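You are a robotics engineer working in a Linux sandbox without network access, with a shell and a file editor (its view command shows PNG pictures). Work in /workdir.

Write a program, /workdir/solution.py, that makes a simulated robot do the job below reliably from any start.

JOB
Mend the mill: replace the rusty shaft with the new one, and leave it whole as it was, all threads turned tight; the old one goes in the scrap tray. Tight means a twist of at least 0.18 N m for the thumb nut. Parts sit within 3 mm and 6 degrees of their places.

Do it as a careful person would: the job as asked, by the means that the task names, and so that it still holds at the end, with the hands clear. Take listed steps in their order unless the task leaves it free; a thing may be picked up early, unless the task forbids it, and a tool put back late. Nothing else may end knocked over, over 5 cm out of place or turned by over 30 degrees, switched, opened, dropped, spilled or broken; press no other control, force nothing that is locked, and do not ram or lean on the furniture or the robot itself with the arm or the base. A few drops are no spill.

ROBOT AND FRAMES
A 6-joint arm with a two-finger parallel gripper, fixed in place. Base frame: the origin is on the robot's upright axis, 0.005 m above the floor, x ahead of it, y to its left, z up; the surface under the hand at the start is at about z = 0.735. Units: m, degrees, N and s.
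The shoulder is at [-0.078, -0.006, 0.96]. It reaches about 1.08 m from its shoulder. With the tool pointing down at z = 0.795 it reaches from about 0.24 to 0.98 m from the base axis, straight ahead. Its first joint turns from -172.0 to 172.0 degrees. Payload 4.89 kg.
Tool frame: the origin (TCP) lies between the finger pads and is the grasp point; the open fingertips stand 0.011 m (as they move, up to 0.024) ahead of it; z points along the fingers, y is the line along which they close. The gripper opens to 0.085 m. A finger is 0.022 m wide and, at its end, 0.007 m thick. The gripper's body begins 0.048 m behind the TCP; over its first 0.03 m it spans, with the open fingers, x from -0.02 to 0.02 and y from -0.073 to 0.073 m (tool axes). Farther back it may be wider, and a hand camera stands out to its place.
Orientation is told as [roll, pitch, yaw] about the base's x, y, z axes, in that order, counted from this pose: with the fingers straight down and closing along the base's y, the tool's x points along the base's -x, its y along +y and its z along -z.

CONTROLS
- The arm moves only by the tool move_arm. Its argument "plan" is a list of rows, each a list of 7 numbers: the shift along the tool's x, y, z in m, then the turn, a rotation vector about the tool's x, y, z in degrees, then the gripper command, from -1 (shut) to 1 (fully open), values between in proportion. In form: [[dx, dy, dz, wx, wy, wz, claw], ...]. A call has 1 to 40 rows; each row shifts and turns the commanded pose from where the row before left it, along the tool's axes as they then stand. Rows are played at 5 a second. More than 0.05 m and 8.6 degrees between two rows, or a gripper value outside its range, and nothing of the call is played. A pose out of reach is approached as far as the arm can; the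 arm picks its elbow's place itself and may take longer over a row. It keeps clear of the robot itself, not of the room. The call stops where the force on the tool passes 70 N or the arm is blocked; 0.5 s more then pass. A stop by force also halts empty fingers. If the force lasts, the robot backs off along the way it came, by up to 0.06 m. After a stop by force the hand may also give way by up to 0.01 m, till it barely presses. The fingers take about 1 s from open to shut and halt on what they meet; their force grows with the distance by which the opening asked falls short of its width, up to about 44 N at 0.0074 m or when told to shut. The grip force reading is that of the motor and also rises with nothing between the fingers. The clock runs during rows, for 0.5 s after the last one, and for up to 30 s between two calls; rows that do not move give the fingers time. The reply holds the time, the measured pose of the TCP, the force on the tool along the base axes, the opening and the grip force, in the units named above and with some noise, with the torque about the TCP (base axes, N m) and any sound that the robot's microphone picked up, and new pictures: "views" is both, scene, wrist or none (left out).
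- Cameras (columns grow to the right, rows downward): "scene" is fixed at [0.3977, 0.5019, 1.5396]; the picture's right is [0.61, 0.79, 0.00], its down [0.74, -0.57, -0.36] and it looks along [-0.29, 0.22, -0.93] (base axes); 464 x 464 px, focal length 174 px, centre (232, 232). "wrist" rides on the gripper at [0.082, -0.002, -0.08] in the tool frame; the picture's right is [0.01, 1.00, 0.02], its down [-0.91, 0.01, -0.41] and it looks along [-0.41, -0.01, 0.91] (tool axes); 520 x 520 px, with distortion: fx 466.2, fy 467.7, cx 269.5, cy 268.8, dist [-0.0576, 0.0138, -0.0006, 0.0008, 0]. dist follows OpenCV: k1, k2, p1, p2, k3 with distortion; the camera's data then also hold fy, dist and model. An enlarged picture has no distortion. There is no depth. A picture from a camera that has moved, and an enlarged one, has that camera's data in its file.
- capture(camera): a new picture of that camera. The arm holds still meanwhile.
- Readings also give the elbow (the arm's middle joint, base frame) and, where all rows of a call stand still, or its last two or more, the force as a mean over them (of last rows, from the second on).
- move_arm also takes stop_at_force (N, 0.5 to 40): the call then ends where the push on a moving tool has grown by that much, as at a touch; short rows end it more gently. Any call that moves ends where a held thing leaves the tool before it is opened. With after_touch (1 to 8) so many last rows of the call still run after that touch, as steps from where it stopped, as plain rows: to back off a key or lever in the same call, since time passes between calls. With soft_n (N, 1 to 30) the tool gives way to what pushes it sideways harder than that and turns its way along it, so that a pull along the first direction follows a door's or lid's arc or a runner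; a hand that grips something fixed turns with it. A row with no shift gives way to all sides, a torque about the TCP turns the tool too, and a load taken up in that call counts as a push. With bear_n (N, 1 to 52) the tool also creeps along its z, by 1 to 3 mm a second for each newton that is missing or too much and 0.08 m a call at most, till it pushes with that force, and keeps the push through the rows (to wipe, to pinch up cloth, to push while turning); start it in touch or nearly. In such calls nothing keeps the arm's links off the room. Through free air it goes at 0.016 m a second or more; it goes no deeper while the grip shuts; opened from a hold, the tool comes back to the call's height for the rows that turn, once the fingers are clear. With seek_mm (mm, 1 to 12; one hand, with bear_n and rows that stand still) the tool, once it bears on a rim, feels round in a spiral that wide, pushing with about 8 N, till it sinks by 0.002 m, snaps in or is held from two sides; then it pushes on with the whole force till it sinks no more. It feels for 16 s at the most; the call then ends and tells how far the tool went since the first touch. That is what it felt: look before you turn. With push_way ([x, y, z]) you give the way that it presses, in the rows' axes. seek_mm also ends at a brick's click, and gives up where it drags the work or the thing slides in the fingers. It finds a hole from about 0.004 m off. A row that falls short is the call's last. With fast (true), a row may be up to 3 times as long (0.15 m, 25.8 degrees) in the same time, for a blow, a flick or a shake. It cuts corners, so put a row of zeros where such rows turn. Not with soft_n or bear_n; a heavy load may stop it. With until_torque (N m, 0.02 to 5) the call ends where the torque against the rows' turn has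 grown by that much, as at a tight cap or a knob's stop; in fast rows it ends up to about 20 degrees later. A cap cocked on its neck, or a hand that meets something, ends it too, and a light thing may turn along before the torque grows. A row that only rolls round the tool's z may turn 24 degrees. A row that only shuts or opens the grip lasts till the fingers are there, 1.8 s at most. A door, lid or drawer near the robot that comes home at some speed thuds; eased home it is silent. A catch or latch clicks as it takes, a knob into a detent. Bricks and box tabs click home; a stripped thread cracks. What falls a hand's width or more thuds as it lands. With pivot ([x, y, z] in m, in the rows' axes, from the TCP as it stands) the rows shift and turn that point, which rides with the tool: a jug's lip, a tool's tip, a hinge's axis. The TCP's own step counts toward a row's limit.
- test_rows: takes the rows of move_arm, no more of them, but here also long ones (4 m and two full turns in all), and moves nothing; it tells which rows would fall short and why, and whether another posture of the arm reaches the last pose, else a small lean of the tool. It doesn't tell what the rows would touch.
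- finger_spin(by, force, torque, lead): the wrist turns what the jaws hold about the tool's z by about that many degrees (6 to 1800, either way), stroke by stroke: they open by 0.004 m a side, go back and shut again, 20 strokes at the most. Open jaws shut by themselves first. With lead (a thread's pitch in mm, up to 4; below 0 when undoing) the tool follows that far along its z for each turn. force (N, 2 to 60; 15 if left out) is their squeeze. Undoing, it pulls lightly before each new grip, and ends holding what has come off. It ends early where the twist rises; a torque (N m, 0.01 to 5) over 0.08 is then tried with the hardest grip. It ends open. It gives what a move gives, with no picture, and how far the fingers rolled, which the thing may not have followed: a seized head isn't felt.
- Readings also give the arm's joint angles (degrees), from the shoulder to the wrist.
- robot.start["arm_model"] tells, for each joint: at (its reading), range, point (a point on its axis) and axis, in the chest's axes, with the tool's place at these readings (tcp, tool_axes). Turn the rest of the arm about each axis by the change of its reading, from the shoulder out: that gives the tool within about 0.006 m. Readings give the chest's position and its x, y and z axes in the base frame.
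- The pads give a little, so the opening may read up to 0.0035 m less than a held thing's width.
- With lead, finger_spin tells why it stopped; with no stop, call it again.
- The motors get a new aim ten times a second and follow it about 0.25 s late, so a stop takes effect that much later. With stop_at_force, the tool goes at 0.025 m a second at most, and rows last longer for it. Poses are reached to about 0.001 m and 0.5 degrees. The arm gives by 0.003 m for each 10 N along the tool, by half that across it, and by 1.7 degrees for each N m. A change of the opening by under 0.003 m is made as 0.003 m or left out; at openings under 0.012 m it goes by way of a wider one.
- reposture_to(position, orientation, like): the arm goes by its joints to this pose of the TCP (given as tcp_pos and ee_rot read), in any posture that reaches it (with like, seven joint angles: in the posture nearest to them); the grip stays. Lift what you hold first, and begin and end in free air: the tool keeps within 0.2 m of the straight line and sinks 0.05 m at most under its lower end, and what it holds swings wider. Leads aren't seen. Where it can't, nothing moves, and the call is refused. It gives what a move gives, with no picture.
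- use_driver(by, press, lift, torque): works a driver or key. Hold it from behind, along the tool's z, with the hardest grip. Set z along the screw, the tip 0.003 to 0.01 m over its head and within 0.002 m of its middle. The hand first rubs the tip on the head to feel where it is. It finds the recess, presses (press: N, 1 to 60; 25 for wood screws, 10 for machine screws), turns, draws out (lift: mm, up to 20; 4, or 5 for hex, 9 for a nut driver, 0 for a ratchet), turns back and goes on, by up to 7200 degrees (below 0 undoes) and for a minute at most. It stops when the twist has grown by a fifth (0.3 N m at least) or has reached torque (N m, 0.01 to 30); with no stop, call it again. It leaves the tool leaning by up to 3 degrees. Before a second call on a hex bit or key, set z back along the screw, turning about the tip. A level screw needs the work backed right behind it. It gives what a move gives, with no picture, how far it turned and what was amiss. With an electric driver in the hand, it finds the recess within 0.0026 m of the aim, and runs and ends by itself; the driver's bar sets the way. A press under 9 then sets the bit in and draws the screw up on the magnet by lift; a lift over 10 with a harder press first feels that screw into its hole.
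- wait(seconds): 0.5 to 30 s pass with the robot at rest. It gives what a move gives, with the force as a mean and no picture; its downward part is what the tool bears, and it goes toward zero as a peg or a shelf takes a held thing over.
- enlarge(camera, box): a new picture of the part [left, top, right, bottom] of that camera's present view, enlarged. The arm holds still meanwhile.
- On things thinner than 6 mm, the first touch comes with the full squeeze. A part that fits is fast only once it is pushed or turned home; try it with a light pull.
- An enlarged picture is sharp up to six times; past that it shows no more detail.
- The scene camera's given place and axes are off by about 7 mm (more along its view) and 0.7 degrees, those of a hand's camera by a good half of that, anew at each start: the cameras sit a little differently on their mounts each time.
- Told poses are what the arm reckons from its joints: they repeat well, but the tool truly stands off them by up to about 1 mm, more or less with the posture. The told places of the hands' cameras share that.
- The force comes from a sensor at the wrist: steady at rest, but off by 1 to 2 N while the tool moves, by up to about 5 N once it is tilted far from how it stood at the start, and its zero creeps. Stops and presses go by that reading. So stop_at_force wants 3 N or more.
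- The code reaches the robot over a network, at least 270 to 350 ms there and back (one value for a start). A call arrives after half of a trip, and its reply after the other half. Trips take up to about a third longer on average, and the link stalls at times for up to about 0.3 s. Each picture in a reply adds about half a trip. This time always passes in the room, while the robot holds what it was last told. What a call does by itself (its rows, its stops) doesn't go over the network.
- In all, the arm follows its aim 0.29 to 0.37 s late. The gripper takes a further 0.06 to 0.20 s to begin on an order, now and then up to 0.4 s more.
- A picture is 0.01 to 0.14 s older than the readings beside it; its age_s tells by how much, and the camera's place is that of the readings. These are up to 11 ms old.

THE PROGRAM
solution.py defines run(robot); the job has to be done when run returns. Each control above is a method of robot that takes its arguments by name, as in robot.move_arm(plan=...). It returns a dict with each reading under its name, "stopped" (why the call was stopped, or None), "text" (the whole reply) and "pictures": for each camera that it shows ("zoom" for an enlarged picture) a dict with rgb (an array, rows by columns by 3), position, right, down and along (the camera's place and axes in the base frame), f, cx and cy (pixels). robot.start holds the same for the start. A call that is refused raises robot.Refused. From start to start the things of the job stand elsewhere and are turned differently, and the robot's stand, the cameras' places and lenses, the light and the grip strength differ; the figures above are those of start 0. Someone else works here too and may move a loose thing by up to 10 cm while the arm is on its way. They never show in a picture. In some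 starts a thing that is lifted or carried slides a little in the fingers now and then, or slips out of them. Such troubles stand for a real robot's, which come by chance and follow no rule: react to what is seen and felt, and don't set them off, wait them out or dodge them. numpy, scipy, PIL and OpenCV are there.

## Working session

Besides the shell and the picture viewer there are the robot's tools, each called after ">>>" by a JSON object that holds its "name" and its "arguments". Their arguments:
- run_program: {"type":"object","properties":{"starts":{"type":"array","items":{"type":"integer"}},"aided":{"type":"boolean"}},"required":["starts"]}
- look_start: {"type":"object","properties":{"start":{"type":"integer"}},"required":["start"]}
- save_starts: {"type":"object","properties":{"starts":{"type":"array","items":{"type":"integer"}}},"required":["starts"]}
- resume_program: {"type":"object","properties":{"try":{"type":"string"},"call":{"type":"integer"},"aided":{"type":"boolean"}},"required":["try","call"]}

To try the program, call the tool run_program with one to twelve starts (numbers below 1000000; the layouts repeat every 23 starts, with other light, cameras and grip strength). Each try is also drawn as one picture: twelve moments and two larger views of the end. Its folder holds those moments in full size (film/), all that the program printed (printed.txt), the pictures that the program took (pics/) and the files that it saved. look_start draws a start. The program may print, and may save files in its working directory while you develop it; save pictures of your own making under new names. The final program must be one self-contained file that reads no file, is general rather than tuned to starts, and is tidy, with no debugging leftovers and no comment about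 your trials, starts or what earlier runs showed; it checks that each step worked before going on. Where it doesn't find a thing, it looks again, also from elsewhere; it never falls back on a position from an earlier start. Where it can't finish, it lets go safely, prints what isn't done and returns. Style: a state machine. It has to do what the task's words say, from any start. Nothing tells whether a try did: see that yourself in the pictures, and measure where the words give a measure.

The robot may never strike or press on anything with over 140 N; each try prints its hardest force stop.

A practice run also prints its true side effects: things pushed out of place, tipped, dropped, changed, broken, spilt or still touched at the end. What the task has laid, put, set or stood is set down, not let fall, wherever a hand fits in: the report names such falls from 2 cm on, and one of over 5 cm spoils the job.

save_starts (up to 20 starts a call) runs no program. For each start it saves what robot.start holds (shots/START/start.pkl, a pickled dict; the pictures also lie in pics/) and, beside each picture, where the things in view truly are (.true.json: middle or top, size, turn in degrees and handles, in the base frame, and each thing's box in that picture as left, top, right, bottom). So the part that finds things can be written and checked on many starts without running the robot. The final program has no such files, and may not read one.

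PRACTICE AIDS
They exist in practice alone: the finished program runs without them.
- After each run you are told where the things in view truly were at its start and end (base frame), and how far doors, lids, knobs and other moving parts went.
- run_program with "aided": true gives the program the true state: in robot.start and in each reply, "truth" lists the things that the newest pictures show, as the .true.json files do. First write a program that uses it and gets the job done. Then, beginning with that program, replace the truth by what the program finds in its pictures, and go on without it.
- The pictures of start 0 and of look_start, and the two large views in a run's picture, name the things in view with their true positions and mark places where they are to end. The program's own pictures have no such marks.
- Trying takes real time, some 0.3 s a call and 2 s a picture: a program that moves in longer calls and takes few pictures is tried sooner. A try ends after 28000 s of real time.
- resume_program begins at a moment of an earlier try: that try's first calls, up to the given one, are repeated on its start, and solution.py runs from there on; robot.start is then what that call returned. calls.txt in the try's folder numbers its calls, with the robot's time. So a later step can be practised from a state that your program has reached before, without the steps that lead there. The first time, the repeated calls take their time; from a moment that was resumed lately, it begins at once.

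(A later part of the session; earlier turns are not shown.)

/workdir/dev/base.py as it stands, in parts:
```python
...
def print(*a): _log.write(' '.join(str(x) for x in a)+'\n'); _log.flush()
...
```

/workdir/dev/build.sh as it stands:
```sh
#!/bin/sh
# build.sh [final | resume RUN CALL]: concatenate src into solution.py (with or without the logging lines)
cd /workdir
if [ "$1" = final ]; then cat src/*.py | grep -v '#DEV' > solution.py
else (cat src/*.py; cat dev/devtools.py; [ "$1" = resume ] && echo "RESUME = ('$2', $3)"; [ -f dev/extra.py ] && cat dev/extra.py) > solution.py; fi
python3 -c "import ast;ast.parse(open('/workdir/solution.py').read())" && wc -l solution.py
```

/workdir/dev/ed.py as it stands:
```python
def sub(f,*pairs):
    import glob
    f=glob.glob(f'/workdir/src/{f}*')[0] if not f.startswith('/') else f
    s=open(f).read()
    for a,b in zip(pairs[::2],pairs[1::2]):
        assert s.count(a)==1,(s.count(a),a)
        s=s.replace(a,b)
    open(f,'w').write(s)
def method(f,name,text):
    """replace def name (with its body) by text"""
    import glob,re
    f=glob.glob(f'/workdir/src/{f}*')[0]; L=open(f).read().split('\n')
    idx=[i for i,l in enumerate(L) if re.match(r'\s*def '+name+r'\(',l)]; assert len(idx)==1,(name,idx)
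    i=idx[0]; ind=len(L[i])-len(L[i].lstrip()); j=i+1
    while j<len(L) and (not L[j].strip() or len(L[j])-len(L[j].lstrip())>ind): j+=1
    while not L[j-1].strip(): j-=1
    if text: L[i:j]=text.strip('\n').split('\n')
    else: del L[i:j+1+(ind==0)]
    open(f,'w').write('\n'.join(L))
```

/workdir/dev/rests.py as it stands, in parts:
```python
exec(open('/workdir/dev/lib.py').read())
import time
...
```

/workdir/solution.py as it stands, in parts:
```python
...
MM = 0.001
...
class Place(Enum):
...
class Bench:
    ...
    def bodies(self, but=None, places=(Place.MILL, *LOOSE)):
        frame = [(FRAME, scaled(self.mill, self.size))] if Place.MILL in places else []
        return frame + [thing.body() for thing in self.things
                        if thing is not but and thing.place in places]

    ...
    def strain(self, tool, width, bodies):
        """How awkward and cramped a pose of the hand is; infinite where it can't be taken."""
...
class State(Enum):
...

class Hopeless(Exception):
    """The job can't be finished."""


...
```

```bash
cd /workdir && head -60 runs/028_start83/log.txt | cut -c1-200
```

```text
GRASP rusty shaft t 667.4 call 188
   plan inf ((0, 0, 60), 11.5, 28, 90, 60, 5, 97.5, 0.0, 0.0) rel yaw 46
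MAKE_ROOM rusty shaft t 667.4 call 188
PUSH rusty shaft t 667.4 call 188
   push 5.77 [0.6960 0.3885 0.7724] [0.6115 0.4193 0.7724] 180
CHOOSE rusty shaft t 688.2 call 192
LOCATE rusty shaft t 688.2 call 192
   tray 118 (array([0.6251, 0.3061, 0.7464]), 133.40409450813198, array([1.0432, 0.9659, 1.0116]))
   on rusty shaft [(109, [136.0, -48.0, 19.0], 98), (-17, [133.0, -47.0, 14.0], 77), (-29, [105.0, -13.0, 59.0], 118)]
   confirm rusty shaft 91 [0.5616 0.4408 0.7671] 98 dark False
      T rusty shaft true-est(mill axes) [0.2, 0.5, -0.9] yaw 52 172 tilt 97 98.3 [0.73, 0.786]
GRASP rusty shaft t 745.2 call 198
   plan inf ((0, 0, 60), 11.5, 28, 90, 60, 5, 97.5, 0.0, 0.0) rel yaw 46
MAKE_ROOM rusty shaft t 745.2 call 198
PUSH rusty shaft t 745.2 call 198
   push 8.69 [0.5508 0.4605 0.7745] [0.6287 0.4155 0.7745] 150
CHOOSE rusty shaft t 764.6 call 202
LOCATE rusty shaft t 764.6 call 202
   tray 117 (array([0.6292, 0.2950, 0.7464]), 132.26080202279877, array([1.0386, 0.9607, 1.0432]))
   on rusty shaft [(-4, [83.0, -61.0, 19.0], 93), (-62, [-52.0, -81.0, 17.0], 76), (-33, [46.0, -32.0, 59.0], 122)]
   search rusty shaft (0, 0, 0) -33 [0.4690 0.4775 0.7464]
   search rusty shaft (0, 97.5, 0) 122 [0.6300 0.4057 0.7657]
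   confirm rusty shaft 116 [0.6294 0.4056 0.7658] 98 dark False
      T rusty shaft true-est(mill axes) [0.4, -0.5, -0.4] yaw 44 166.7 tilt 97 97.5 [0.73, 0.786]
GRASP rusty shaft t 835.4 call 210
   plan 3.72 ((0, 0, 60), 11.5, 28, 90, 60, 5, 97.5, 0.0, 0.0) rel yaw -45
   seen 75 73 [0.1 -0.2 0.0] [-0.0 -0.1 -0.0]
      T rusty shaft true-est(mill axes) [0.2, -0.6, -0.4] yaw 44 -103.2 tilt 97 97.5 [0.73, 0.786]
LIFT rusty shaft t 848.8 call 213
   gripped 0.0109 [0.1 -0.1 0.0]
      T rusty shaft true-est(mill axes) [0.4, -0.8, -0.4] yaw 43 -103 tilt 98 97.5 [0.73, 0.786]
   grip 73 gain -9 px 1.3 [-0.5 -0.1 0.7] [0.1 -1.9 -0.2] w 0.0109 
      T rusty shaft true-est(mill axes) [0.6, -0.8, 0.2] yaw 43 -103.1 tilt 97 97.4 [0.742, 0.798]
SCRAP rusty shaft t 853.9 call 216
   grip 62 gain 3 px 6.7 [-3.5 -0.3 4.5] [-0.3 -6.4 0.5] w 0.0109 
      T rusty shaft true-est(mill axes) [0.2, -0.6, -0.5] yaw 30 -137.6 tilt 93 97.5 [0.817, 0.865]
   tray belief 18
   grip 62 gain -3 px 4.7 [-3.3 -0.1 5.4] [-0.2 -6.1 0.3] w 0.0109 
      T rusty shaft true-est(mill axes) [0.2, -0.3, -0.7] yaw 30 -137.6 tilt 93 97.5 [0.787, 0.835]
   set down at 4.2 True
   tray still there 106 [0.0 0.1 0.1]
   confirm rusty shaft 127 [0.5887 0.3329 0.7688] 98 dark False
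      T rusty shaft true-est(mill axes) [0.4, -0.1, 0.6] yaw -46 -136 tilt 98 97.5 [0.736, 0.787]
CHOOSE rusty shaft t 878.1 call 223
LOCATE new shaft t 878.1 call 223
   confirm new shaft 171 [0.5932 0.5456 0.7464] 0 dark False
      T new shaft true-est(mill axes) [-0.4, 0.1, -0.1] yaw -161 0.2 tilt 0 0 [0.746, 0.859]
GRASP new shaft t 889.6 call 225
   plan 0.34 ((0, 0, 94), 11.5, 28, 90, 25, 12, 0.0, 0.0, 0.0) rel yaw -1
   seen 75 74 [0.1 -0.1 -0.1] [0.0 0.0 0.0]
      T new shaft true-est(mill axes) [-0.5, 0.1, -0.1] yaw -161 -44.9 tilt 0 0 [0.746, 0.859]
LIFT new shaft t 900.9 call 228
   gripped 0.0112 [-0.0 -0.2 -0.1]
      T new shaft true-est(mill axes) [-0.6, 0.1, -0.0] yaw -161 -44.9 tilt 0 0 [0.746, 0.859]
   grip 40 gain -5 px 2.8 [0.7 0.0 2.9] [-0.1 3.3 0.0] w 0.0112 
      T new shaft true-est(mill axes) [-0.5, -0.2, -1.0] yaw -161 -45 tilt 0 0.1 [0.758, 0.871]
SEAT new shaft t 906.2 call 231
   grip 48 gain 0 px 0.5 [-0.1 0.1 0.1] [0.0 0.2 -0.0] w 0.0112 
      T new shaft true-est(mill axes) [0.3, -0.1, 0.1] yaw -166 -50.2 tilt 0 0.2 [0.907, 1.02]
   grip 54 gain 1 px 1.3 [0.3 0.3 1.6] [-0.2 1.8 0.1] w 0.0112 
```

```bash
cd /workdir && cat src/10_geometry.py src/20_solids.py src/40_fitting.py src/50_search.py
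```

```text
"""Mend the mill: take it apart, change the shaft, and build it up again.

Things are found by fitting outline models to the wrist camera's pictures. Poses are 4 x 4
matrices in the base frame (metres); the models are drawn in millimetres and scaled to the mill
that is seen.
"""
import itertools
from collections import Counter
from enum import Enum, auto
from functools import cached_property
from typing import NamedTuple

import cv2
import numpy as np
from scipy import ndimage
from scipy.spatial.transform import Rotation

MM = 0.001
UP = np.array([0.0, 0.0, 1.0])


# ---------------------------------------------------------------------------------- geometry

def shift(x=0.0, y=0.0, z=0.0):
    pose = np.eye(4)
    pose[:3, 3] = x, y, z
    return pose


def turn(x=0.0, y=0.0, z=0.0):
    """The pose turned by a rotation vector in degrees."""
    pose = np.eye(4)
    pose[:3, :3] = cv2.Rodrigues(np.radians([x, y, z], dtype=float))[0]
    return pose


def nudge(step):
    """The pose for a shift (m) followed by a rotation vector (degrees)."""
    return shift(*step[:3]) @ turn(*step[3:6])


def scaled(pose, factor):
    return pose @ np.diag([*np.broadcast_to(factor, 3), 1.0])


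def inv(pose):
    return np.linalg.inv(pose)


def apply(pose, points):
    return np.asarray(points, float) @ pose[:3, :3].T + pose[:3, 3]


def at(pose, position):
    """The same orientation at another position."""
    pose = pose.copy()
    pose[:3, 3] = position
    return pose


def rotvec(pose):
    return Rotation.from_matrix(pose[:3, :3]).as_rotvec(degrees=True)


def wrap(angle, period=360.0):
    return (angle + period / 2) % period - period / 2


def heading(vector):
    return float(np.degrees(np.arctan2(vector[1], vector[0])))


def tilt(pose):
    return float(np.degrees(np.arccos(np.clip(pose[2, 2], -1, 1))))


def apart(a, b):
    """The level distance between two poses."""
    return float(np.hypot(*(a[:2, 3] - b[:2, 3])))


def between(a, b, share):
    """The pose that share of the way from a to b, along a straight line."""
    return at(a @ turn(*(share * rotvec(inv(a) @ b))), a[:3, 3] + share * (b[:3, 3] - a[:3, 3]))


def down(yaw=0.0, lean=0.0):
    """The tool pointing down with its camera looking along yaw; lean swings the tips forward."""
    return turn(z=yaw) @ turn(y=180.0 - lean)


def tool_pose(reply):
    roll, pitch, yaw = reply["ee_rot"]
    return shift(*reply["tcp_pos"]) @ turn(z=yaw) @ turn(y=pitch) @ turn(x=roll) @ down()


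def finger_reach(width):
    """How far the fingertips stand ahead of the TCP at an opening."""
    return np.sqrt(0.05715 ** 2 - (width / 2 - 0.0055) ** 2) - 0.03295


# ------------------------------------------------------------------------------------ solids

def line_samples(a, b):
    """Rows of (point, direction) along a straight edge."""
    a, b = np.array(a, float), np.array(b, float)
    length = np.linalg.norm(b - a)
    share = np.linspace(0.15, 0.85, 4) if length < 12 else np.linspace(0.08, 0.92, 4 + int(length / 7.3))
    return np.c_[a + share[:, None] * (b - a), np.tile((b - a) / length, (len(share), 1))]


def circle_samples(radius, z, x=0.0):
    angle = np.linspace(0, 2 * np.pi, 16 + 4 * int(radius / 3.3), endpoint=False)
    c, s = np.cos(angle), np.sin(angle)
    return np.c_[x + radius * c, radius * s, z + 0 * c, -s, c, 0 * c]


def rectangle_samples(hx, hy, z, x=0.0):
    corners = [(x - hx, -hy, z), (x + hx, -hy, z), (x + hx, hy, z), (x - hx, hy, z)]
    return np.vstack([line_samples(corners[i - 1], corners[i]) for i in range(4)])


class Box:
    """A block with half sides hx and hy between two heights, centred at x."""

    def __init__(self, hx, hy, z0, z1, x=0.0, y=0.0, outline=True):
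        self.low, self.high = np.array([x - hx, y - hy, z0]), np.array([x + hx, y + hy, z1])
        self.sharp = np.zeros((0, 6))
        if outline:
            uprights = [line_samples((x + i * hx, j * hy, z0), (x + i * hx, j * hy, z1))
                        for i in (-1, 1) for j in (-1, 1)]
            self.sharp = np.vstack([rectangle_samples(hx, hy, z, x) for z in (z0, z1)] + uprights)
            self.sharp[:, 1] += y

    def edges(self, eye):
        return self.sharp

    def skin(self):
        return np.array(list(itertools.product(*np.linspace(self.low, self.high, 3).T)))

    def span(self, points, eye, margin):
        """Where the rays from the points to the eye enter and leave the bounds, as shares."""
        ray = eye - points
        ray[ray == 0] = 1e-9
        a, b = (self.low - margin - points) / ray, (self.high + margin - points) / ray
        return np.minimum(a, b).max(axis=1).clip(0), np.maximum(a, b).min(axis=1).clip(None, 1)

    def hides(self, points, eye):
        enter, leave = self.span(points, eye, -0.15)
        return enter < leave

    def distance(self, points):
        return np.linalg.norm(np.maximum(self.low - points, points - self.high).clip(0), axis=1)


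class Lathe(Box):
    """A turned part on an upright axis at x, given by its section's (radius, height) corners."""
    CELL = 0.25

    def __init__(self, section, rims=(), x=0.0):
        self.section, self.axis = np.array(section, float), np.array([x, 0.0, 0.0])
        self.radius = self.section[:, 0].max()
        z0, z1 = self.section[:, 1].min(), self.section[:, 1].max()
        super().__init__(self.radius, self.radius, z0, z1, x, outline=False)
        self.sharp = np.vstack([self.sharp] + [circle_samples(*section[i], x) for i in rims])
        cells = np.zeros((int((z1 - z0) / self.CELL) + 6, int(self.radius / self.CELL) + 4), np.uint8)
        corners = (self.section - [0, z0]) / self.CELL + [0, 2]
        cv2.fillPoly(cells, [np.round(corners).astype(np.int32)], 1)
        self.cells = cv2.erode(cells, np.ones((3, 3), np.uint8)).astype(bool)

    def skin(self):
        return np.vstack([circle_samples(r, z, self.axis[0])[:, :3] for r, z in self.section if r])

    def edges(self, eye):
        """The sharp rims and the outer faces' silhouettes as seen from the eye."""
        eye = eye - self.axis
        samples = [self.sharp]
        for (r0, z0), (r1, z1) in zip(self.section, self.section[1:]):
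            if z1 - z0 < 3:
                continue
            cosine = (r0 + (r1 - r0) * (eye[2] - z0) / (z1 - z0)) / (np.hypot(*eye[:2]) + 1e-9)
            if abs(cosine) < 0.95:
                for side in (-1, 1):
                    angle = np.arctan2(eye[1], eye[0]) + side * np.arccos(cosine)
                    out = np.array([np.cos(angle), np.sin(angle), 0.0])
                    samples.append(line_samples(self.axis + r0 * out + z0 * UP,
                                                self.axis + r1 * out + z1 * UP))
        return np.vstack(samples)

    def hides(self, points, eye):
        enter, leave = self.span(points, eye, 0.0)
        hidden = enter < leave
        if hidden.any():
            start = points[hidden]
            share = np.linspace(enter[hidden], leave[hidden], 8 + int(self.radius))[..., None]
            probe = start + share * (eye - start) - self.axis
            column = np.round(np.hypot(probe[..., 0], probe[..., 1]) / self.CELL).astype(int)
            row = np.round((probe[..., 2] - self.low[2]) / self.CELL).astype(int) + 2
            hidden[hidden] = self.cells[row, column.clip(0, self.cells.shape[1] - 1)].any(axis=0)
        return hidden

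    def distance(self, points):
        across = np.hypot(points[:, 0] - self.axis[0], points[:, 1]) - self.radius
        along = np.maximum(self.low[2] - points[:, 2], points[:, 2] - self.high[2])
        return np.hypot(across.clip(0), along.clip(0))


class Shape:
    """Solids and further marked edges (holes, chamfers) in one frame."""

    def __init__(self, *solids, marks=()):
        self.solids, self.marks = solids, list(marks)
        self.low = np.min([solid.low for solid in solids], axis=0)
        self.high = np.max([solid.high for solid in solids], axis=0)
        self.middle = (self.low + self.high) / 2
        self.radius = np.linalg.norm(self.high - self.middle)
        self.skin = np.vstack([solid.skin() for solid in solids])

    def edges(self, eye):
        return np.vstack([solid.edges(eye) for solid in self.solids] + self.marks)

    def hides(self, points, eye):
        ray, middle = points - eye, self.middle - eye
        hidden = (ray @ middle) ** 2 > (middle @ middle - self.radius ** 2) * (ray * ray).sum(axis=1)
        if hidden.any():
            hidden[hidden] = np.any([solid.hides(points[hidden], eye) for solid in self.solids], axis=0)
        return hidden

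    def distance(self, points):
        return np.min([solid.distance(points) for solid in self.solids], axis=0)


# ----------------------------------------------------------------------------------- fitting

def camera_pose(picture):
    pose = np.eye(4)
    pose[:3] = np.array([picture[key] for key in ("right", "down", "along", "position")]).T
    return pose


class View:
    """A picture from the wrist camera with the pose and opening of the hand that took it.

    mount is the small correction, in the tool frame, of the camera's told place; held lists the
    bodies in the hand.
    """

    def __init__(self, picture, tool, width, mount):
        self.rgb, self.tool, self.width = picture["rgb"], tool, width
        self.told = inv(tool) @ camera_pose(picture)
        self.focal = np.array([picture["f"], picture.get("fy", picture["f"])])
        self.centre = np.array([picture["cx"], picture["cy"]]) - 0.5
        self.lens = picture.get("dist", np.zeros(5))
        self.size = np.array(self.rgb.shape[1::-1])
        self.tone = np.log(cv2.GaussianBlur(self.rgb.astype(np.float32), (0, 0), 0.7) + 20)
        self.held = []
        self.remount(mount)

    def remount(self, mount):
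        self.camera = self.tool @ mount @ self.told
        self.inward = inv(self.camera)
        self.eye = self.camera[:3, 3]

    def project(self, points):
        local = apply(self.inward, points)
        x, y = np.moveaxis((local[..., :2] / local[..., 2:].clip(1e-3)).clip(-1.5, 1.5), -1, 0)
        k1, k2, p1, p2, k3 = self.lens
        r2 = x * x + y * y
        swell = 1 + r2 * (k1 + r2 * (k2 + r2 * k3))
        bent = np.stack([x * swell + 2 * p1 * x * y + p2 * (r2 + 2 * x * x),
                         y * swell + 2 * p2 * x * y + p1 * (r2 + 2 * y * y)], axis=-1)
        return bent * self.focal + self.centre

    def hand(self):
        """The two fingers as (shape, pose) bodies."""
        finger = shift(0, min(self.width, 0.085) / 2, finger_reach(self.width))
        return [(FINGER, scaled(self.tool @ turn(z=side) @ finger, MM)) for side in (0, 180)]

    def sees(self, points, bodies):
        """Which points lie in the picture, hidden by neither the bodies nor the hand."""
        pixels = self.project(points)
        seen = np.all((pixels > 3) & (pixels < self.size - 4), axis=1)
        for shape, pose in self.hand() + self.held + list(bodies):
            inward = inv(pose)
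            seen[seen] = ~shape.hides(apply(inward, points[seen]), apply(inward, self.eye))
        return seen

    def outline(self, shape, pose, bodies):
        """A body's visible edge samples: model points, pixels and the pixels' normals."""
        samples = shape.edges(apply(inv(pose), self.eye))
        samples = samples[self.sees(apply(pose, samples[:, :3]), bodies)]
        pixels = self.project(apply(pose, samples[:, :3]))
        along = self.project(apply(pose, samples[:, :3] + 0.1 * samples[:, 3:])) - pixels
        along /= np.linalg.norm(along, axis=1, keepdims=True) + 1e-12
        return samples[:, :3], pixels, along[:, ::-1] * [1, -1]

    def steps(self, pixels, normals, reach):
        """The colour steps across each edge sample: their offsets (px) and strengths (0 to 1)."""
        offsets = np.arange(-reach - 1.5, reach + 1.6, 0.5)
        across = pixels[:, None] + offsets[:, None] * normals[:, None]
        along = normals[:, None, ::-1] * [1, -1]
        profile = np.mean([sample(self.tone, across + k * along) for k in (-1.5, 0, 1.5)], axis=0)
        level = np.exp(profile)
        slope = np.linalg.norm(level[:, 4:] - level[:, :-4], axis=2)
        before, middle, after = slope[:, :-2], slope[:, 1:-1], slope[:, 2:]
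        peak = (middle > before) & (middle >= after)
        fine = 0.25 * (before - after) / np.minimum(before - 2 * middle + after, -1e-9)
        energy = ((profile[:, 5:-1] - profile[:, 1:-5]) ** 2).sum(axis=2)
        return offsets[3:-3] + fine * peak, peak * energy / (energy + 0.06 ** 2)

    @cached_property
    def evidence(self):
        """For eight directions, how much each pixel speaks for an edge there (log odds)."""
        dx, dy = (cv2.Sobel(self.tone, cv2.CV_32F, *order, scale=1 / 8) for order in ((1, 0), (0, 1)))
        xx, xy, yy = (cv2.GaussianBlur((a * b).sum(axis=2), (0, 0), 1.0)
                      for a, b in ((dx, dx), (dx, dy), (dy, dy)))
        floor = 0.02 ** 2 + 2 * np.median(xx + yy)
        odds = []
        for angle in np.arange(8) * np.pi / 8:
            c, s = float(np.cos(angle)), float(np.sin(angle))
            energy = (4 * (c * c * xx + 2 * c * s * xy + s * s * yy) - 3 * (xx + yy)).clip(0)
            edge = cv2.dilate(energy / (energy + floor), np.ones((3, 3), np.uint8))
            usual = cv2.blur(edge, (61, 61)).clip(0.1, 0.65)
            odds.append(edge * np.log(0.7 / usual) + (1 - edge) * np.log(0.3 / (1 - usual)))
        return np.array(odds, np.float16)

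    @cached_property
    def contrast(self):
        """The picture's tones less that of the table, the prevailing warm colour."""
        tones = self.tone[::8, ::8].reshape(-1, 3)
        warmth = tones[:, 0] - tones[:, 2]
        return self.tone - np.median(tones[warmth >= min(0.25, np.median(warmth))], axis=0)


def sample(image, pixels):
    pixels = pixels.astype(np.float32)
    return cv2.remap(image, pixels[..., 0], pixels[..., 1], cv2.INTER_LINEAR,
                     borderMode=cv2.BORDER_REPLICATE)


def fit(views, model, spread, others=(), blur=(4.0, 2.5, 1.5, 1.0, 1.0), start=0.0):
    """Fits a model's edges to the views, from coarse to fine.

    model(x, view) gives the (shape, pose) bodies for the parameters x, which are expected within
    spread of zero. Returns x and the share of the visible edges that the pictures bear out.
    """
    spread = np.asarray(spread, float)
    free = np.flatnonzero(spread)
    x, support = start + np.zeros(len(spread)), 0.0
    for width in blur:
        slopes, offsets, strengths = [], [], []
        for view in views:
            bodies = model(x, view)
            outlines = [view.outline(shape, pose, bodies + list(others)) for shape, pose in bodies]
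            pixels, normals = (np.vstack([outline[k] for outline in outlines]) for k in (1, 2))
            if not len(pixels):
                continue
            slope = []
            for i in free:
                moved = model(x + 0.01 * spread[i] * np.eye(len(x))[i], view)
                points = np.vstack([apply(body[1], line[0]) for body, line in zip(moved, outlines)])
                slope.append(((view.project(points) - pixels) * normals).sum(axis=1) / 0.01)
            offset, strength = view.steps(pixels, normals, np.ceil(2.5 * width))
            slopes.append(np.array(slope).T)
            offsets.append(offset)
            strengths.append(strength)
        if sum(map(len, slopes)) < 12:
            return x, 0.0
        step, support = settle(np.vstack(slopes), np.vstack(offsets), np.vstack(strengths),
                               x[free] / spread[free], width)
        x[free] += step * spread[free]
    return x, support


def settle(slope, offset, strength, strain, width):
    """The parameter step that best lays edge samples on nearby colour steps, and its support."""
    step = np.zeros(len(strain))
    for _ in range(8):
        near = strength * np.exp(-0.5 * ((offset - (slope @ step)[:, None]) / width) ** 2)
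        total = near.sum(axis=1) + 1e-9
        target = (near * offset).sum(axis=1) / total
        weighted = slope.T * (total / (total + 0.3) / width ** 2)
        step = np.linalg.solve(weighted @ slope + np.eye(len(step)), weighted @ target - strain)
    return step, float(near.max(axis=1).mean())


# ------------------------------------------------------------------------------------ search

def green(view):
    red, green_, blue = np.moveaxis(view.tone, -1, 0)
    return ((green_ - red) / 0.2).clip(0, 1) * ((green_ - blue + 0.05) / 0.15).clip(0, 1)


def dark(view):
    red, _, blue = np.moveaxis(view.contrast, -1, 0)
    return (-red / 0.4).clip(0, 1) * ((blue - red) / 0.3).clip(0, 1)


def unlike_table(view):
    light = view.contrast.mean(axis=2)
    odd = (view.contrast.var(axis=2) / 0.07 ** 2 + (light / 0.45) ** 2) ** 2
    return odd / (odd + 1)


def best_first(scored):
    return sorted(scored, key=lambda item: -item[0])


def level_grid(centre, radius, cell):
    side = np.arange(-round(radius / cell), round(radius / cell) + 1) * cell
    return np.stack(np.meshgrid(side, side, [0.0], indexing="ij"), axis=-1)[:, :, 0] + centre


def tint_map(views, tint, grid, bodies):
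    """A tint's mean over the views at the grid's points, and how many views show each."""
    total, count = np.zeros((2, *grid.shape[:2]))
    for view in views:
        seen = view.sees(grid.reshape(-1, 3), bodies).reshape(count.shape)
        total += seen * sample(tint(view), view.project(grid))
        count += seen
    return total / (count + 0.2), count


def blobs(views, tint, size, centre, radius, bodies, surround=1.0):
    """Yields the middles of tinted patches of about that size, the clearest first.

    surround weighs how much the same tint nearby counts against a patch.
    """
    cell = max(0.004, size / 8)
    grid = level_grid(centre, radius, cell)
    level, _ = tint_map(views, tint, grid, bodies)
    level = (ndimage.gaussian_filter(level, 0.3 * size / cell)
             - surround * ndimage.gaussian_filter(level, 0.9 * size / cell))
    while level.max() > 0.01:
        spot = grid[np.unravel_index(level.argmax(), level.shape)]
        level[np.linalg.norm(grid - spot, axis=2) < max(0.02, size / 2)] = 0
        yield spot


def odds(views, shape, pose, bodies, offsets=np.zeros((1, 3))):
    """How much the views speak for the shape at the pose, shifted by each of the offsets."""
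    total = np.zeros(len(offsets))
    for view in views:
        points, _, normals = view.outline(shape, pose, [(shape, pose), *bodies])
        way = np.round(np.arctan2(normals[:, 1], normals[:, 0]) * 8 / np.pi).astype(int) % 8
        pixels = view.project(apply(pose, points) + offsets[:, None])
        pixels = np.round(pixels).astype(int).clip(0, view.size - 1)
        total += view.evidence[way, pixels[..., 1], pixels[..., 0]].sum(axis=1, dtype=float)
    return total


def best_shifts(views, shape, poses, bodies, radius, count, plane=np.eye(4)):
    """The poses, each shifted in a plane to where it matches best; the best count of them."""
    offsets = level_grid(np.zeros(3), radius, min(radius / 9, 0.003)).reshape(-1, 3) @ plane[:3, :3].T
    found = []
    for pose in poses:
        score = odds(views, shape, pose, bodies, offsets)
        found.append((score.max(), shift(*offsets[score.argmax()]) @ pose))
    return [pose for _, pose in best_first(found)[:count]]
```

```bash
cd /workdir && dev/build.sh final && awk 'length>104{print FILENAME": "FNR": "length}' solution.py | wc -l; awk 'length>110{print FNR": "length": "$0}' solution.py; python3 -m pyflakes solution.py 2>&1 | head
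```

```text
1957 solution.py
19
1470: 115:             if part.place is {State.PARK: Place.TABLE, State.SCRAP: Place.TRAY, State.SEAT: Place.MILL}[self.goal]:
1710: 112:             options.append((bench.strain(tool, self.hold.gap * MM, bench.bodies(tray)) + abs(askew) / 30, pose))
python3.13: No module named pyflakes
```

```bash
cd /workdir && cat > /tmp/e.py <<'EOF'
import sys; sys.path.insert(0,'/workdir/dev'); sys.dont_write_bytecode=True
from ed import *
sub('80', """            if part.place is {State.PARK: Place.TABLE, State.SCRAP: Place.TRAY, State.SEAT: Place.MILL}[self.goal]:
""", """            if part.place is DESTINATION[self.goal]:
""",
"""class Hopeless(Exception):""", """DESTINATION = {State.PARK: Place.TABLE, State.SCRAP: Place.TRAY, State.SEAT: Place.MILL}


class Hopeless(Exception):""",
"""            options.append((bench.strain(tool, self.hold.gap * MM, bench.bodies(tray)) + abs(askew) / 30, pose))
""", """            cost = bench.strain(tool, self.hold.gap * MM, bench.bodies(tray)) + abs(askew) / 30
            options.append((cost, pose))
""")
EOF
python3 /tmp/e.py; dev/build.sh final
cat > dev/unused.py <<'EOF'
import ast, re, collections
src=open('/workdir/solution.py').read(); t=ast.parse(src)
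words=collections.Counter(re.findall(r'[A-Za-z_][A-Za-z_0-9]*', src))
for n in ast.walk(t):
    if isinstance(n,(ast.FunctionDef,ast.ClassDef)) and words[n.name]<2 and words[n.name.upper()]<2: print('unused def', n.name)
    if isinstance(n,ast.FunctionDef):
        st={x.id for x in ast.walk(n) if isinstance(x,ast.Name) and isinstance(x.ctx,ast.Store)}|{a.arg for a in n.args.args}
        ld={x.id for x in ast.walk(n) if isinstance(x,ast.Name) and isinstance(x.ctx,ast.Load)}
        for v in st-ld-{'_','self'}: print('unused local', n.name, v)
for n in t.body:
    if isinstance(n,ast.Assign):
        for x in ast.walk(n.targets[0]):
            if isinstance(x,ast.Name) and words[x.id]<2: print('unused const', x.id)
st={x.attr for x in ast.walk(t) if isinstance(x,ast.Attribute) and isinstance(x.ctx,ast.Store)}
ld={x.attr for x in ast.walk(t) if isinstance(x,ast.Attribute) and isinstance(x.ctx,ast.Load)}
print('attrs never read', st-ld)
EOF
python3 dev/unused.py; awk 'length>105{print FNR": "length}' solution.py | tr '\n' ' '; grep -n "log(\|truth\|show(" solution.py
```

```text
1961 solution.py
unused local edges eye
attrs never read set()
944: 106 1025: 107 1087: 109 1099: 110 1228: 108 1378: 109 1529: 106 1685: 108 1938: 107 426:        self.tone = np.log(cv2.GaussianBlur(self.rgb.astype(np.float32), (0, 0), 0.7) + 20)
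495:            odds.append(edge * np.log(0.7 / usual) + (1 - edge) * np.log(0.3 / (1 - usual)))
```

>>> {"name": "run_program", "arguments": {"starts": [92,93,94,95,96,97,98,99,100,101,102,103]}}

```text
start 92: the program ran to its end; ended at 1362 s after 377 calls; force stops 0; side effects: none; picture: runs/029_start92/film.png
truly, at the start (base frame, m): new shaft middle [0.466, 0.733, 0.794], turned -84.0 degrees; brass hopper middle [0.242, 0.732, 0.848], turned -38.0 degrees; bridge bar middle [0.242, 0.732, 0.876], turned -38.0 degrees; mill crank middle [0.273, 0.708, 0.92], turned -38.0 degrees; thumb nut middle [0.198, 0.766, 0.887], turned 176.0 degrees; scrap tray top [0.47, 0.51, 0.738], turned -23.0 degrees; scrap tray middle [0.47, 0.51, 0.753], turned -23.0 degrees; wooden block middle [0.41, 0.674, 0.769], turned -33.0 degrees
truly, at the end (base frame, m): new shaft middle [0.242, 0.732, 0.856], turned -128.0 degrees; ring burr middle [0.242, 0.732, 0.82], turned -38.0 degrees; brass hopper middle [0.242, 0.732, 0.848], turned -130.0 degrees; bridge bar middle [0.242, 0.733, 0.875], turned -38.0 degrees; spacer collar middle [0.242, 0.732, 0.89], turned -47.0 degrees; mill crank middle [0.272, 0.709, 0.92], turned -38.0 degrees; thumb nut middle [0.198, 0.766, 0.887], turned 46.0 degrees; thumb nut middle [0.286, 0.698, 0.887], turned 15.0 degrees; rusty shaft middle [0.469, 0.507, 0.751], turned -112.0 degrees; scrap tray top [0.47, 0.51, 0.738], turned -23.0 degrees; scrap tray middle [0.47, 0.51, 0.753], turned -23.0 degrees; wooden block middle [0.41, 0.674, 0.769], turned -33.0 degrees
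park: the part left the fingers
seat: the part left the fingers
The mill is mended and the rusty shaft lies in the scrap tray.

start 93: the program ran to its end; ended at 1988 s after 465 calls; force stops 0; side effects: none; picture: runs/029_start93/film.png
truly, at the start (base frame, m): new shaft middle [0.766, 0.221, 0.793], turned 170.0 degrees; ring burr middle [0.688, 0.238, 0.82], turned -94.0 degrees; brass hopper middle [0.688, 0.238, 0.848], turned -94.0 degrees; bridge bar middle [0.688, 0.238, 0.876], turned -94.0 degrees; spacer collar middle [0.688, 0.237, 0.891], turned -94.0 degrees; mill crank middle [0.685, 0.198, 0.922], turned -94.0 degrees; thumb nut middle [0.684, 0.181, 0.889], turned 134.0 degrees; rusty shaft middle [0.688, 0.237, 0.857], turned -94.0 degrees; scrap tray top [0.617, -0.073, 0.736], turned -77.0 degrees; scrap tray middle [0.617, -0.073, 0.751], turned -77.0 degrees; wooden block middle [0.752, 0.05, 0.748], turned -111.0 degrees
truly, at the end (base frame, m): new shaft middle [0.688, 0.237, 0.857], turned 176.0 degrees; ring burr middle [0.688, 0.237, 0.82], turned -97.0 degrees; brass hopper middle [0.688, 0.238, 0.848], turned -93.0 degrees; bridge bar middle [0.688, 0.237, 0.876], turned -93.0 degrees; spacer collar middle [0.688, 0.237, 0.891], turned -94.0 degrees; mill crank middle [0.685, 0.198, 0.922], turned -94.0 degrees; thumb nut middle [0.692, 0.295, 0.888], turned -27.0 degrees; thumb nut middle [0.684, 0.181, 0.888], turned -68.0 degrees; rusty shaft middle [0.618, -0.073, 0.749], turned -167.0 degrees; scrap tray top [0.617, -0.073, 0.736], turned -77.0 degrees; scrap tray middle [0.617, -0.073, 0.751], turned -77.0 degrees; wooden block middle [0.752, 0.05, 0.748], turned -111.0 degrees
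seat: the part left the fingers
The mill is mended and the rusty shaft lies in the scrap tray.

start 94: the program ran to its end; ended at 1260 s after 367 calls; force stops 1, the hardest at 70 N; side effects: none; picture: runs/029_start94/film.png
truly, at the start (base frame, m): new shaft middle [0.435, 0.634, 0.805], turned -66.0 degrees; brass hopper middle [0.339, 0.707, 0.858], turned -44.0 degrees; bridge bar middle [0.339, 0.707, 0.885], turned -44.0 degrees; mill crank middle [0.366, 0.681, 0.928], turned -44.0 degrees; thumb nut middle [0.301, 0.745, 0.896], turned -44.0 degrees; scrap tray top [0.561, 0.429, 0.751], turned -43.0 degrees; scrap tray middle [0.561, 0.429, 0.766], turned -43.0 degrees
truly, at the end (base frame, m): new shaft middle [0.339, 0.707, 0.866], turned -135.0 degrees; ring burr middle [0.339, 0.707, 0.831], turned -43.0 degrees; brass hopper middle [0.339, 0.708, 0.858], turned -48.0 degrees; bridge bar middle [0.339, 0.708, 0.885], turned -44.0 degrees; spacer collar middle [0.339, 0.708, 0.899], turned -45.0 degrees; mill crank middle [0.366, 0.681, 0.928], turned -45.0 degrees; thumb nut middle [0.301, 0.745, 0.896], turned -65.0 degrees; thumb nut middle [0.378, 0.669, 0.896], turned -1.0 degrees; rusty shaft middle [0.56, 0.427, 0.764], turned -133.0 degrees; scrap tray top [0.561, 0.429, 0.751], turned -43.0 degrees; scrap tray middle [0.561, 0.429, 0.766], turned -43.0 degrees; wooden block middle [0.565, 0.646, 0.762], turned -29.0 degrees
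seat: stopped in row 11: the force on the tool passed its limit at 70 N (the readings are from after the stop); the commanded pose is now the measured one
The mill is mended and the rusty shaft lies in the scrap tray.

start 95: the program ran to its end; ended at 1321 s after 401 calls; force stops 0; side effects: none; picture: runs/029_start95/film.png
truly, at the start (base frame, m): new shaft middle [0.645, 0.617, 0.795], turned -150.0 degrees; brass hopper middle [0.391, 0.717, 0.848], turned -38.0 degrees; bridge bar middle [0.392, 0.717, 0.876], turned -38.0 degrees; mill crank middle [0.422, 0.693, 0.92], turned -38.0 degrees; scrap tray top [0.622, 0.458, 0.74], turned -30.0 degrees
truly, at the end (base frame, m): new shaft middle [0.392, 0.716, 0.857], turned -129.0 degrees; ring burr middle [0.392, 0.716, 0.821], turned -41.0 degrees; brass hopper middle [0.392, 0.717, 0.848], turned -38.0 degrees; bridge bar middle [0.392, 0.717, 0.876], turned -38.0 degrees; spacer collar middle [0.392, 0.716, 0.89], turned 78.0 degrees; mill crank middle [0.422, 0.693, 0.92], turned -39.0 degrees; thumb nut middle [0.348, 0.75, 0.887], turned -50.0 degrees; thumb nut middle [0.435, 0.683, 0.887], turned -176.0 degrees; rusty shaft middle [0.623, 0.459, 0.753], turned -119.0 degrees; scrap tray top [0.622, 0.458, 0.74], turned -30.0 degrees; scrap tray middle [0.622, 0.458, 0.753], turned -30.0 degrees; wooden block middle [0.541, 0.684, 0.771], turned 48.0 degrees
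seat: the part left the fingers
seat: the part left the fingers
The mill is mended and the rusty shaft lies in the scrap tray.

start 96: the program ran to its end; ended at 1283 s after 388 calls; force stops 0; side effects: none; picture: runs/029_start96/film.png
truly, at the start (base frame, m): new shaft middle [0.442, 0.497, 0.805], turned 130.0 degrees; ring burr middle [0.452, 0.616, 0.832], turned -49.0 degrees; brass hopper middle [0.452, 0.616, 0.859], turned -49.0 degrees; bridge bar middle [0.452, 0.616, 0.886], turned -49.0 degrees; spacer collar middle [0.452, 0.616, 0.9], turned -49.0 degrees; mill crank middle [0.476, 0.587, 0.93], turned -49.0 degrees; thumb nut middle [0.416, 0.658, 0.897], turned -49.0 degrees; thumb nut middle [0.487, 0.574, 0.898], turned 64.0 degrees; rusty shaft middle [0.452, 0.616, 0.867], turned -49.0 degrees; scrap tray top [0.612, 0.347, 0.75], turned -31.0 degrees
truly, at the end (base frame, m): new shaft middle [0.452, 0.616, 0.867], turned 130.0 degrees; ring burr middle [0.452, 0.616, 0.832], turned -49.0 degrees; brass hopper middle [0.451, 0.617, 0.859], turned -49.0 degrees; bridge bar middle [0.451, 0.617, 0.886], turned -49.0 degrees; spacer collar middle [0.451, 0.616, 0.9], turned -49.0 degrees; mill crank middle [0.476, 0.588, 0.931], turned -50.0 degrees; thumb nut middle [0.416, 0.658, 0.897], turned 170.0 degrees; thumb nut middle [0.487, 0.574, 0.897], turned -19.0 degrees; rusty shaft middle [0.611, 0.348, 0.763], turned -120.0 degrees; scrap tray top [0.612, 0.347, 0.75], turned -31.0 degrees; scrap tray middle [0.612, 0.347, 0.764], turned -31.0 degrees; wooden block middle [0.681, 0.476, 0.761], turned -26.0 degrees
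The mill is mended and the rusty shaft lies in the scrap tray.

start 97: the program ran to its end; ended at 1229 s after 374 calls; force stops 0; side effects: none; picture: runs/029_start97/film.png
truly, at the start (base frame, m): new shaft middle [0.399, 0.606, 0.795], turned -53.0 degrees; ring burr middle [0.268, 0.738, 0.822], turned -42.0 degrees; brass hopper middle [0.268, 0.738, 0.85], turned -42.0 degrees; bridge bar middle [0.268, 0.738, 0.879], turned -42.0 degrees; spacer collar middle [0.268, 0.738, 0.894], turned -42.0 degrees; mill crank middle [0.297, 0.712, 0.925], turned -42.0 degrees; thumb nut middle [0.225, 0.776, 0.89], turned -42.0 degrees; rusty shaft middle [0.268, 0.738, 0.859], turned -42.0 degrees; scrap tray top [0.49, 0.472, 0.738], turned -23.0 degrees
truly, at the end (base frame, m): new shaft middle [0.268, 0.737, 0.859], turned -43.0 degrees; ring burr middle [0.267, 0.738, 0.822], turned -42.0 degrees; brass hopper middle [0.267, 0.737, 0.85], turned -42.0 degrees; bridge bar middle [0.268, 0.737, 0.879], turned -42.0 degrees; spacer collar middle [0.268, 0.737, 0.893], turned -41.0 degrees; mill crank middle [0.297, 0.711, 0.924], turned -43.0 degrees; thumb nut middle [0.225, 0.776, 0.89], turned 30.0 degrees; thumb nut middle [0.31, 0.7, 0.89], turned 103.0 degrees; rusty shaft middle [0.491, 0.472, 0.751], turned -113.0 degrees; scrap tray top [0.49, 0.472, 0.738], turned -23.0 degrees; scrap tray middle [0.49, 0.472, 0.753], turned -23.0 degrees
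The mill is mended and the rusty shaft lies in the scrap tray.

start 98: the program ran to its end; ended at 1112 s after 336 calls; force stops 0; side effects: none; picture: runs/029_start98/film.png
truly, at the start (base frame, m): new shaft middle [0.595, 0.492, 0.789], turned 126.0 degrees; ring burr middle [0.416, 0.572, 0.815], turned -49.0 degrees; brass hopper middle [0.416, 0.572, 0.841], turned -49.0 degrees; bridge bar middle [0.416, 0.572, 0.868], turned -49.0 degrees; spacer collar middle [0.416, 0.572, 0.882], turned -49.0 degrees; mill crank middle [0.441, 0.544, 0.912], turned -49.0 degrees; thumb nut middle [0.38, 0.613, 0.881], turned 109.0 degrees; thumb nut middle [0.452, 0.532, 0.881], turned -172.0 degrees; rusty shaft middle [0.416, 0.572, 0.85], turned -49.0 degrees; scrap tray top [0.612, 0.292, 0.734], turned -49.0 degrees; wooden block middle [0.528, 0.487, 0.745], turned -56.0 degrees; grounds box middle [0.406, 0.564, 0.764], turned -49.0 degrees; scrap tray middle [0.612, 0.292, 0.748], turned -49.0 degrees
truly, at the end (base frame, m): new shaft middle [0.417, 0.572, 0.85], turned 130.0 degrees; ring burr middle [0.416, 0.573, 0.815], turned -49.0 degrees; brass hopper middle [0.416, 0.572, 0.841], turned -50.0 degrees; bridge bar middle [0.417, 0.572, 0.868], turned -49.0 degrees; spacer collar middle [0.417, 0.572, 0.882], turned -50.0 degrees; mill crank middle [0.441, 0.543, 0.912], turned -50.0 degrees; thumb nut middle [0.38, 0.613, 0.879], turned 67.0 degrees; thumb nut middle [0.452, 0.532, 0.879], turned 124.0 degrees; rusty shaft middle [0.612, 0.292, 0.747], turned -139.0 degrees; scrap tray top [0.612, 0.292, 0.734], turned -49.0 degrees; scrap tray middle [0.612, 0.292, 0.748], turned -49.0 degrees; wooden block middle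 [0.528, 0.487, 0.745], turned -56.0 degrees
The mill is mended and the rusty shaft lies in the scrap tray.

start 99: the program ran to its end; ended at 1218 s after 367 calls; force stops 0; side effects: none; picture: runs/029_start99/film.png
truly, at the start (base frame, m): new shaft middle [0.556, 0.577, 0.808], turned -158.0 degrees; brass hopper middle [0.481, 0.671, 0.863], turned -48.0 degrees; bridge bar middle [0.481, 0.671, 0.891], turned -48.0 degrees; mill crank middle [0.507, 0.642, 0.936], turned -48.0 degrees; scrap tray top [0.676, 0.387, 0.752], turned -51.0 degrees
truly, at the end (base frame, m): new shaft middle [0.481, 0.671, 0.871], turned -138.0 degrees; ring burr middle [0.481, 0.671, 0.835], turned -48.0 degrees; brass hopper middle [0.481, 0.671, 0.863], turned -48.0 degrees; bridge bar middle [0.481, 0.671, 0.891], turned -48.0 degrees; spacer collar middle [0.481, 0.67, 0.905], turned -48.0 degrees; mill crank middle [0.507, 0.642, 0.936], turned -48.0 degrees; thumb nut middle [0.443, 0.713, 0.902], turned 26.0 degrees; thumb nut middle [0.519, 0.63, 0.902], turned -43.0 degrees; rusty shaft middle [0.674, 0.385, 0.764], turned -140.0 degrees; scrap tray top [0.676, 0.387, 0.752], turned -51.0 degrees; scrap tray middle [0.676, 0.387, 0.765], turned -51.0 degrees; wooden block middle [0.723, 0.541, 0.763], turned -23.0 degrees
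The mill is mended and the rusty shaft lies in the scrap tray.

start 100: the program ran to its end; ended at 1274 s after 377 calls; force stops 0; side effects: none; picture: runs/029_start100/film.png
truly, at the start (base frame, m): new shaft middle [0.369, 0.56, 0.793], turned 52.0 degrees; brass hopper middle [0.381, 0.74, 0.848], turned -42.0 degrees; bridge bar middle [0.381, 0.74, 0.876], turned -42.0 degrees; mill crank middle [0.41, 0.714, 0.922], turned -42.0 degrees; scrap tray top [0.584, 0.474, 0.737], turned -50.0 degrees
truly, at the end (base frame, m): new shaft middle [0.382, 0.74, 0.857], turned 48.0 degrees; ring burr middle [0.381, 0.74, 0.82], turned -42.0 degrees; brass hopper middle [0.381, 0.74, 0.848], turned -42.0 degrees; bridge bar middle [0.382, 0.74, 0.876], turned -42.0 degrees; spacer collar middle [0.382, 0.74, 0.891], turned -41.0 degrees; mill crank middle [0.41, 0.714, 0.922], turned -42.0 degrees; thumb nut middle [0.338, 0.778, 0.888], turned -125.0 degrees; thumb nut middle [0.423, 0.703, 0.888], turned 55.0 degrees; rusty shaft middle [0.584, 0.474, 0.75], turned 40.0 degrees; scrap tray top [0.584, 0.474, 0.737], turned -50.0 degrees; scrap tray middle [0.584, 0.474, 0.752], turned -50.0 degrees; wooden block middle [0.446, 0.585, 0.748], turned -43.0 degrees
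seat: the part left the fingers
The mill is mended and the rusty shaft lies in the scrap tray.

start 101: the program ran to its end; ended at 1251 s after 371 calls; force stops 0; side effects: none; picture: runs/029_start101/film.png
truly, at the start (base frame, m): new shaft middle [0.429, 0.627, 0.8], turned -117.0 degrees; ring burr middle [0.35, 0.762, 0.828], turned -44.0 degrees; brass hopper middle [0.35, 0.762, 0.856], turned -44.0 degrees; bridge bar middle [0.35, 0.762, 0.884], turned -44.0 degrees; spacer collar middle [0.35, 0.762, 0.899], turned -44.0 degrees; mill crank middle [0.378, 0.734, 0.93], turned -44.0 degrees; thumb nut middle [0.309, 0.802, 0.897], turned 47.0 degrees; thumb nut middle [0.39, 0.722, 0.898], turned -129.0 degrees; rusty shaft middle [0.35, 0.762, 0.865], turned -44.0 degrees; scrap tray top [0.582, 0.49, 0.744], turned -52.0 degrees
truly, at the end (base frame, m): new shaft middle [0.35, 0.762, 0.865], turned -134.0 degrees; ring burr middle [0.35, 0.761, 0.828], turned -44.0 degrees; brass hopper middle [0.35, 0.762, 0.856], turned -43.0 degrees; bridge bar middle [0.35, 0.763, 0.884], turned -44.0 degrees; spacer collar middle [0.35, 0.761, 0.899], turned -44.0 degrees; mill crank middle [0.378, 0.735, 0.93], turned -44.0 degrees; thumb nut middle [0.309, 0.802, 0.896], turned -2.0 degrees; thumb nut middle [0.39, 0.722, 0.896], turned -139.0 degrees; rusty shaft middle [0.582, 0.489, 0.757], turned 38.0 degrees; scrap tray top [0.582, 0.49, 0.744], turned -52.0 degrees; scrap tray middle [0.582, 0.49, 0.759], turned -52.0 degrees; wooden block middle [0.512, 0.675, 0.755], turned -58.0 degrees
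The mill is mended and the rusty shaft lies in the scrap tray.

start 102: the program ran to its end; ended at 1271 s after 387 calls; force stops 0; side effects: none; picture: runs/029_start102/film.png
truly, at the start (base frame, m): new shaft middle [0.598, 0.655, 0.791], turned 29.0 degrees; brass hopper middle [0.382, 0.662, 0.843], turned -40.0 degrees; bridge bar middle [0.382, 0.662, 0.87], turned -40.0 degrees; mill crank middle [0.41, 0.639, 0.913], turned -40.0 degrees; scrap tray top [0.613, 0.396, 0.737], turned -25.0 degrees; scrap tray middle [0.613, 0.396, 0.752], turned -25.0 degrees; wooden block middle [0.551, 0.576, 0.748], turned -22.0 degrees; grounds box middle [0.374, 0.652, 0.767], turned -40.0 degrees
truly, at the end (base frame, m): new shaft middle [0.382, 0.662, 0.851], turned 50.0 degrees; ring burr middle [0.381, 0.662, 0.816], turned -39.0 degrees; brass hopper middle [0.381, 0.663, 0.843], turned -40.0 degrees; bridge bar middle [0.382, 0.663, 0.87], turned -40.0 degrees; spacer collar middle [0.382, 0.662, 0.883], turned -40.0 degrees; mill crank middle [0.41, 0.639, 0.913], turned -40.0 degrees; thumb nut middle [0.341, 0.696, 0.88], turned 173.0 degrees; thumb nut middle [0.423, 0.627, 0.88], turned 9.0 degrees; rusty shaft middle [0.613, 0.397, 0.75], turned -115.0 degrees; scrap tray top [0.613, 0.396, 0.737], turned -25.0 degrees; scrap tray middle [0.613, 0.396, 0.752], turned -25.0 degrees; wooden block middle [0.551, 0.576, 0.748], turned -22.0 degrees
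The mill is mended and the rusty shaft lies in the scrap tray.

start 103: the program ran to its end; ended at 1220 s after 350 calls; force stops 0; side effects: none; picture: runs/029_start103/film.png
truly, at the start (base frame, m): new shaft middle [0.38, 0.747, 0.8], turned -108.0 degrees; ring burr middle [0.376, 0.621, 0.826], turned -51.0 degrees; brass hopper middle [0.376, 0.621, 0.852], turned -51.0 degrees; bridge bar middle [0.376, 0.621, 0.879], turned -51.0 degrees; spacer collar middle [0.376, 0.62, 0.893], turned -51.0 degrees; mill crank middle [0.399, 0.591, 0.923], turned -51.0 degrees; thumb nut middle [0.342, 0.663, 0.891], turned 35.0 degrees; thumb nut middle [0.409, 0.579, 0.892], turned -125.0 degrees; rusty shaft middle [0.376, 0.621, 0.86], turned -51.0 degrees; scrap tray top [0.53, 0.342, 0.746], turned -41.0 degrees
truly, at the end (base frame, m): new shaft middle [0.376, 0.621, 0.86], turned -141.0 degrees; ring burr middle [0.376, 0.62, 0.826], turned -52.0 degrees; brass hopper middle [0.376, 0.621, 0.852], turned -51.0 degrees; bridge bar middle [0.376, 0.621, 0.879], turned -52.0 degrees; spacer collar middle [0.376, 0.62, 0.893], turned -51.0 degrees; mill crank middle [0.4, 0.592, 0.923], turned -51.0 degrees; thumb nut middle [0.342, 0.663, 0.89], turned -55.0 degrees; thumb nut middle [0.409, 0.579, 0.89], turned 139.0 degrees; rusty shaft middle [0.53, 0.341, 0.758], turned -132.0 degrees; scrap tray top [0.53, 0.342, 0.746], turned -41.0 degrees; scrap tray middle [0.53, 0.342, 0.76], turned -41.0 degrees; wooden block middle [0.511, 0.539, 0.756], turned -59.0 degrees
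grasp: the fingers met something on their way to the hopper
The mill is mended and the rusty shaft lies in the scrap tray.
```

```bash
cd /workdir && mkdir -p dev/versions && cp solution.py dev/versions/v029.py && cp -r src dev/versions/src029 && ls runs/029_start94 && cat runs/029_start94/printed.txt && grep -n -i "force on\|limit" runs/029_start94/calls.txt | head; head -5 runs/029_start94/calls.txt | cut -c1-300
```

```text
calls.txt
film
film.png
pics
printed.txt
solution.py
seat: stopped in row 11: the force on the tool passed its limit at 70 N (the readings are from after the stop); the commanded pose is now the measured one
The mill is mended and the rusty shaft lies in the scrap tray.
1 2.3 s move_arm
2 5.2 s move_arm
3 13.7 s move_arm
4 16.6 s move_arm
5 25.6 s move_arm
```

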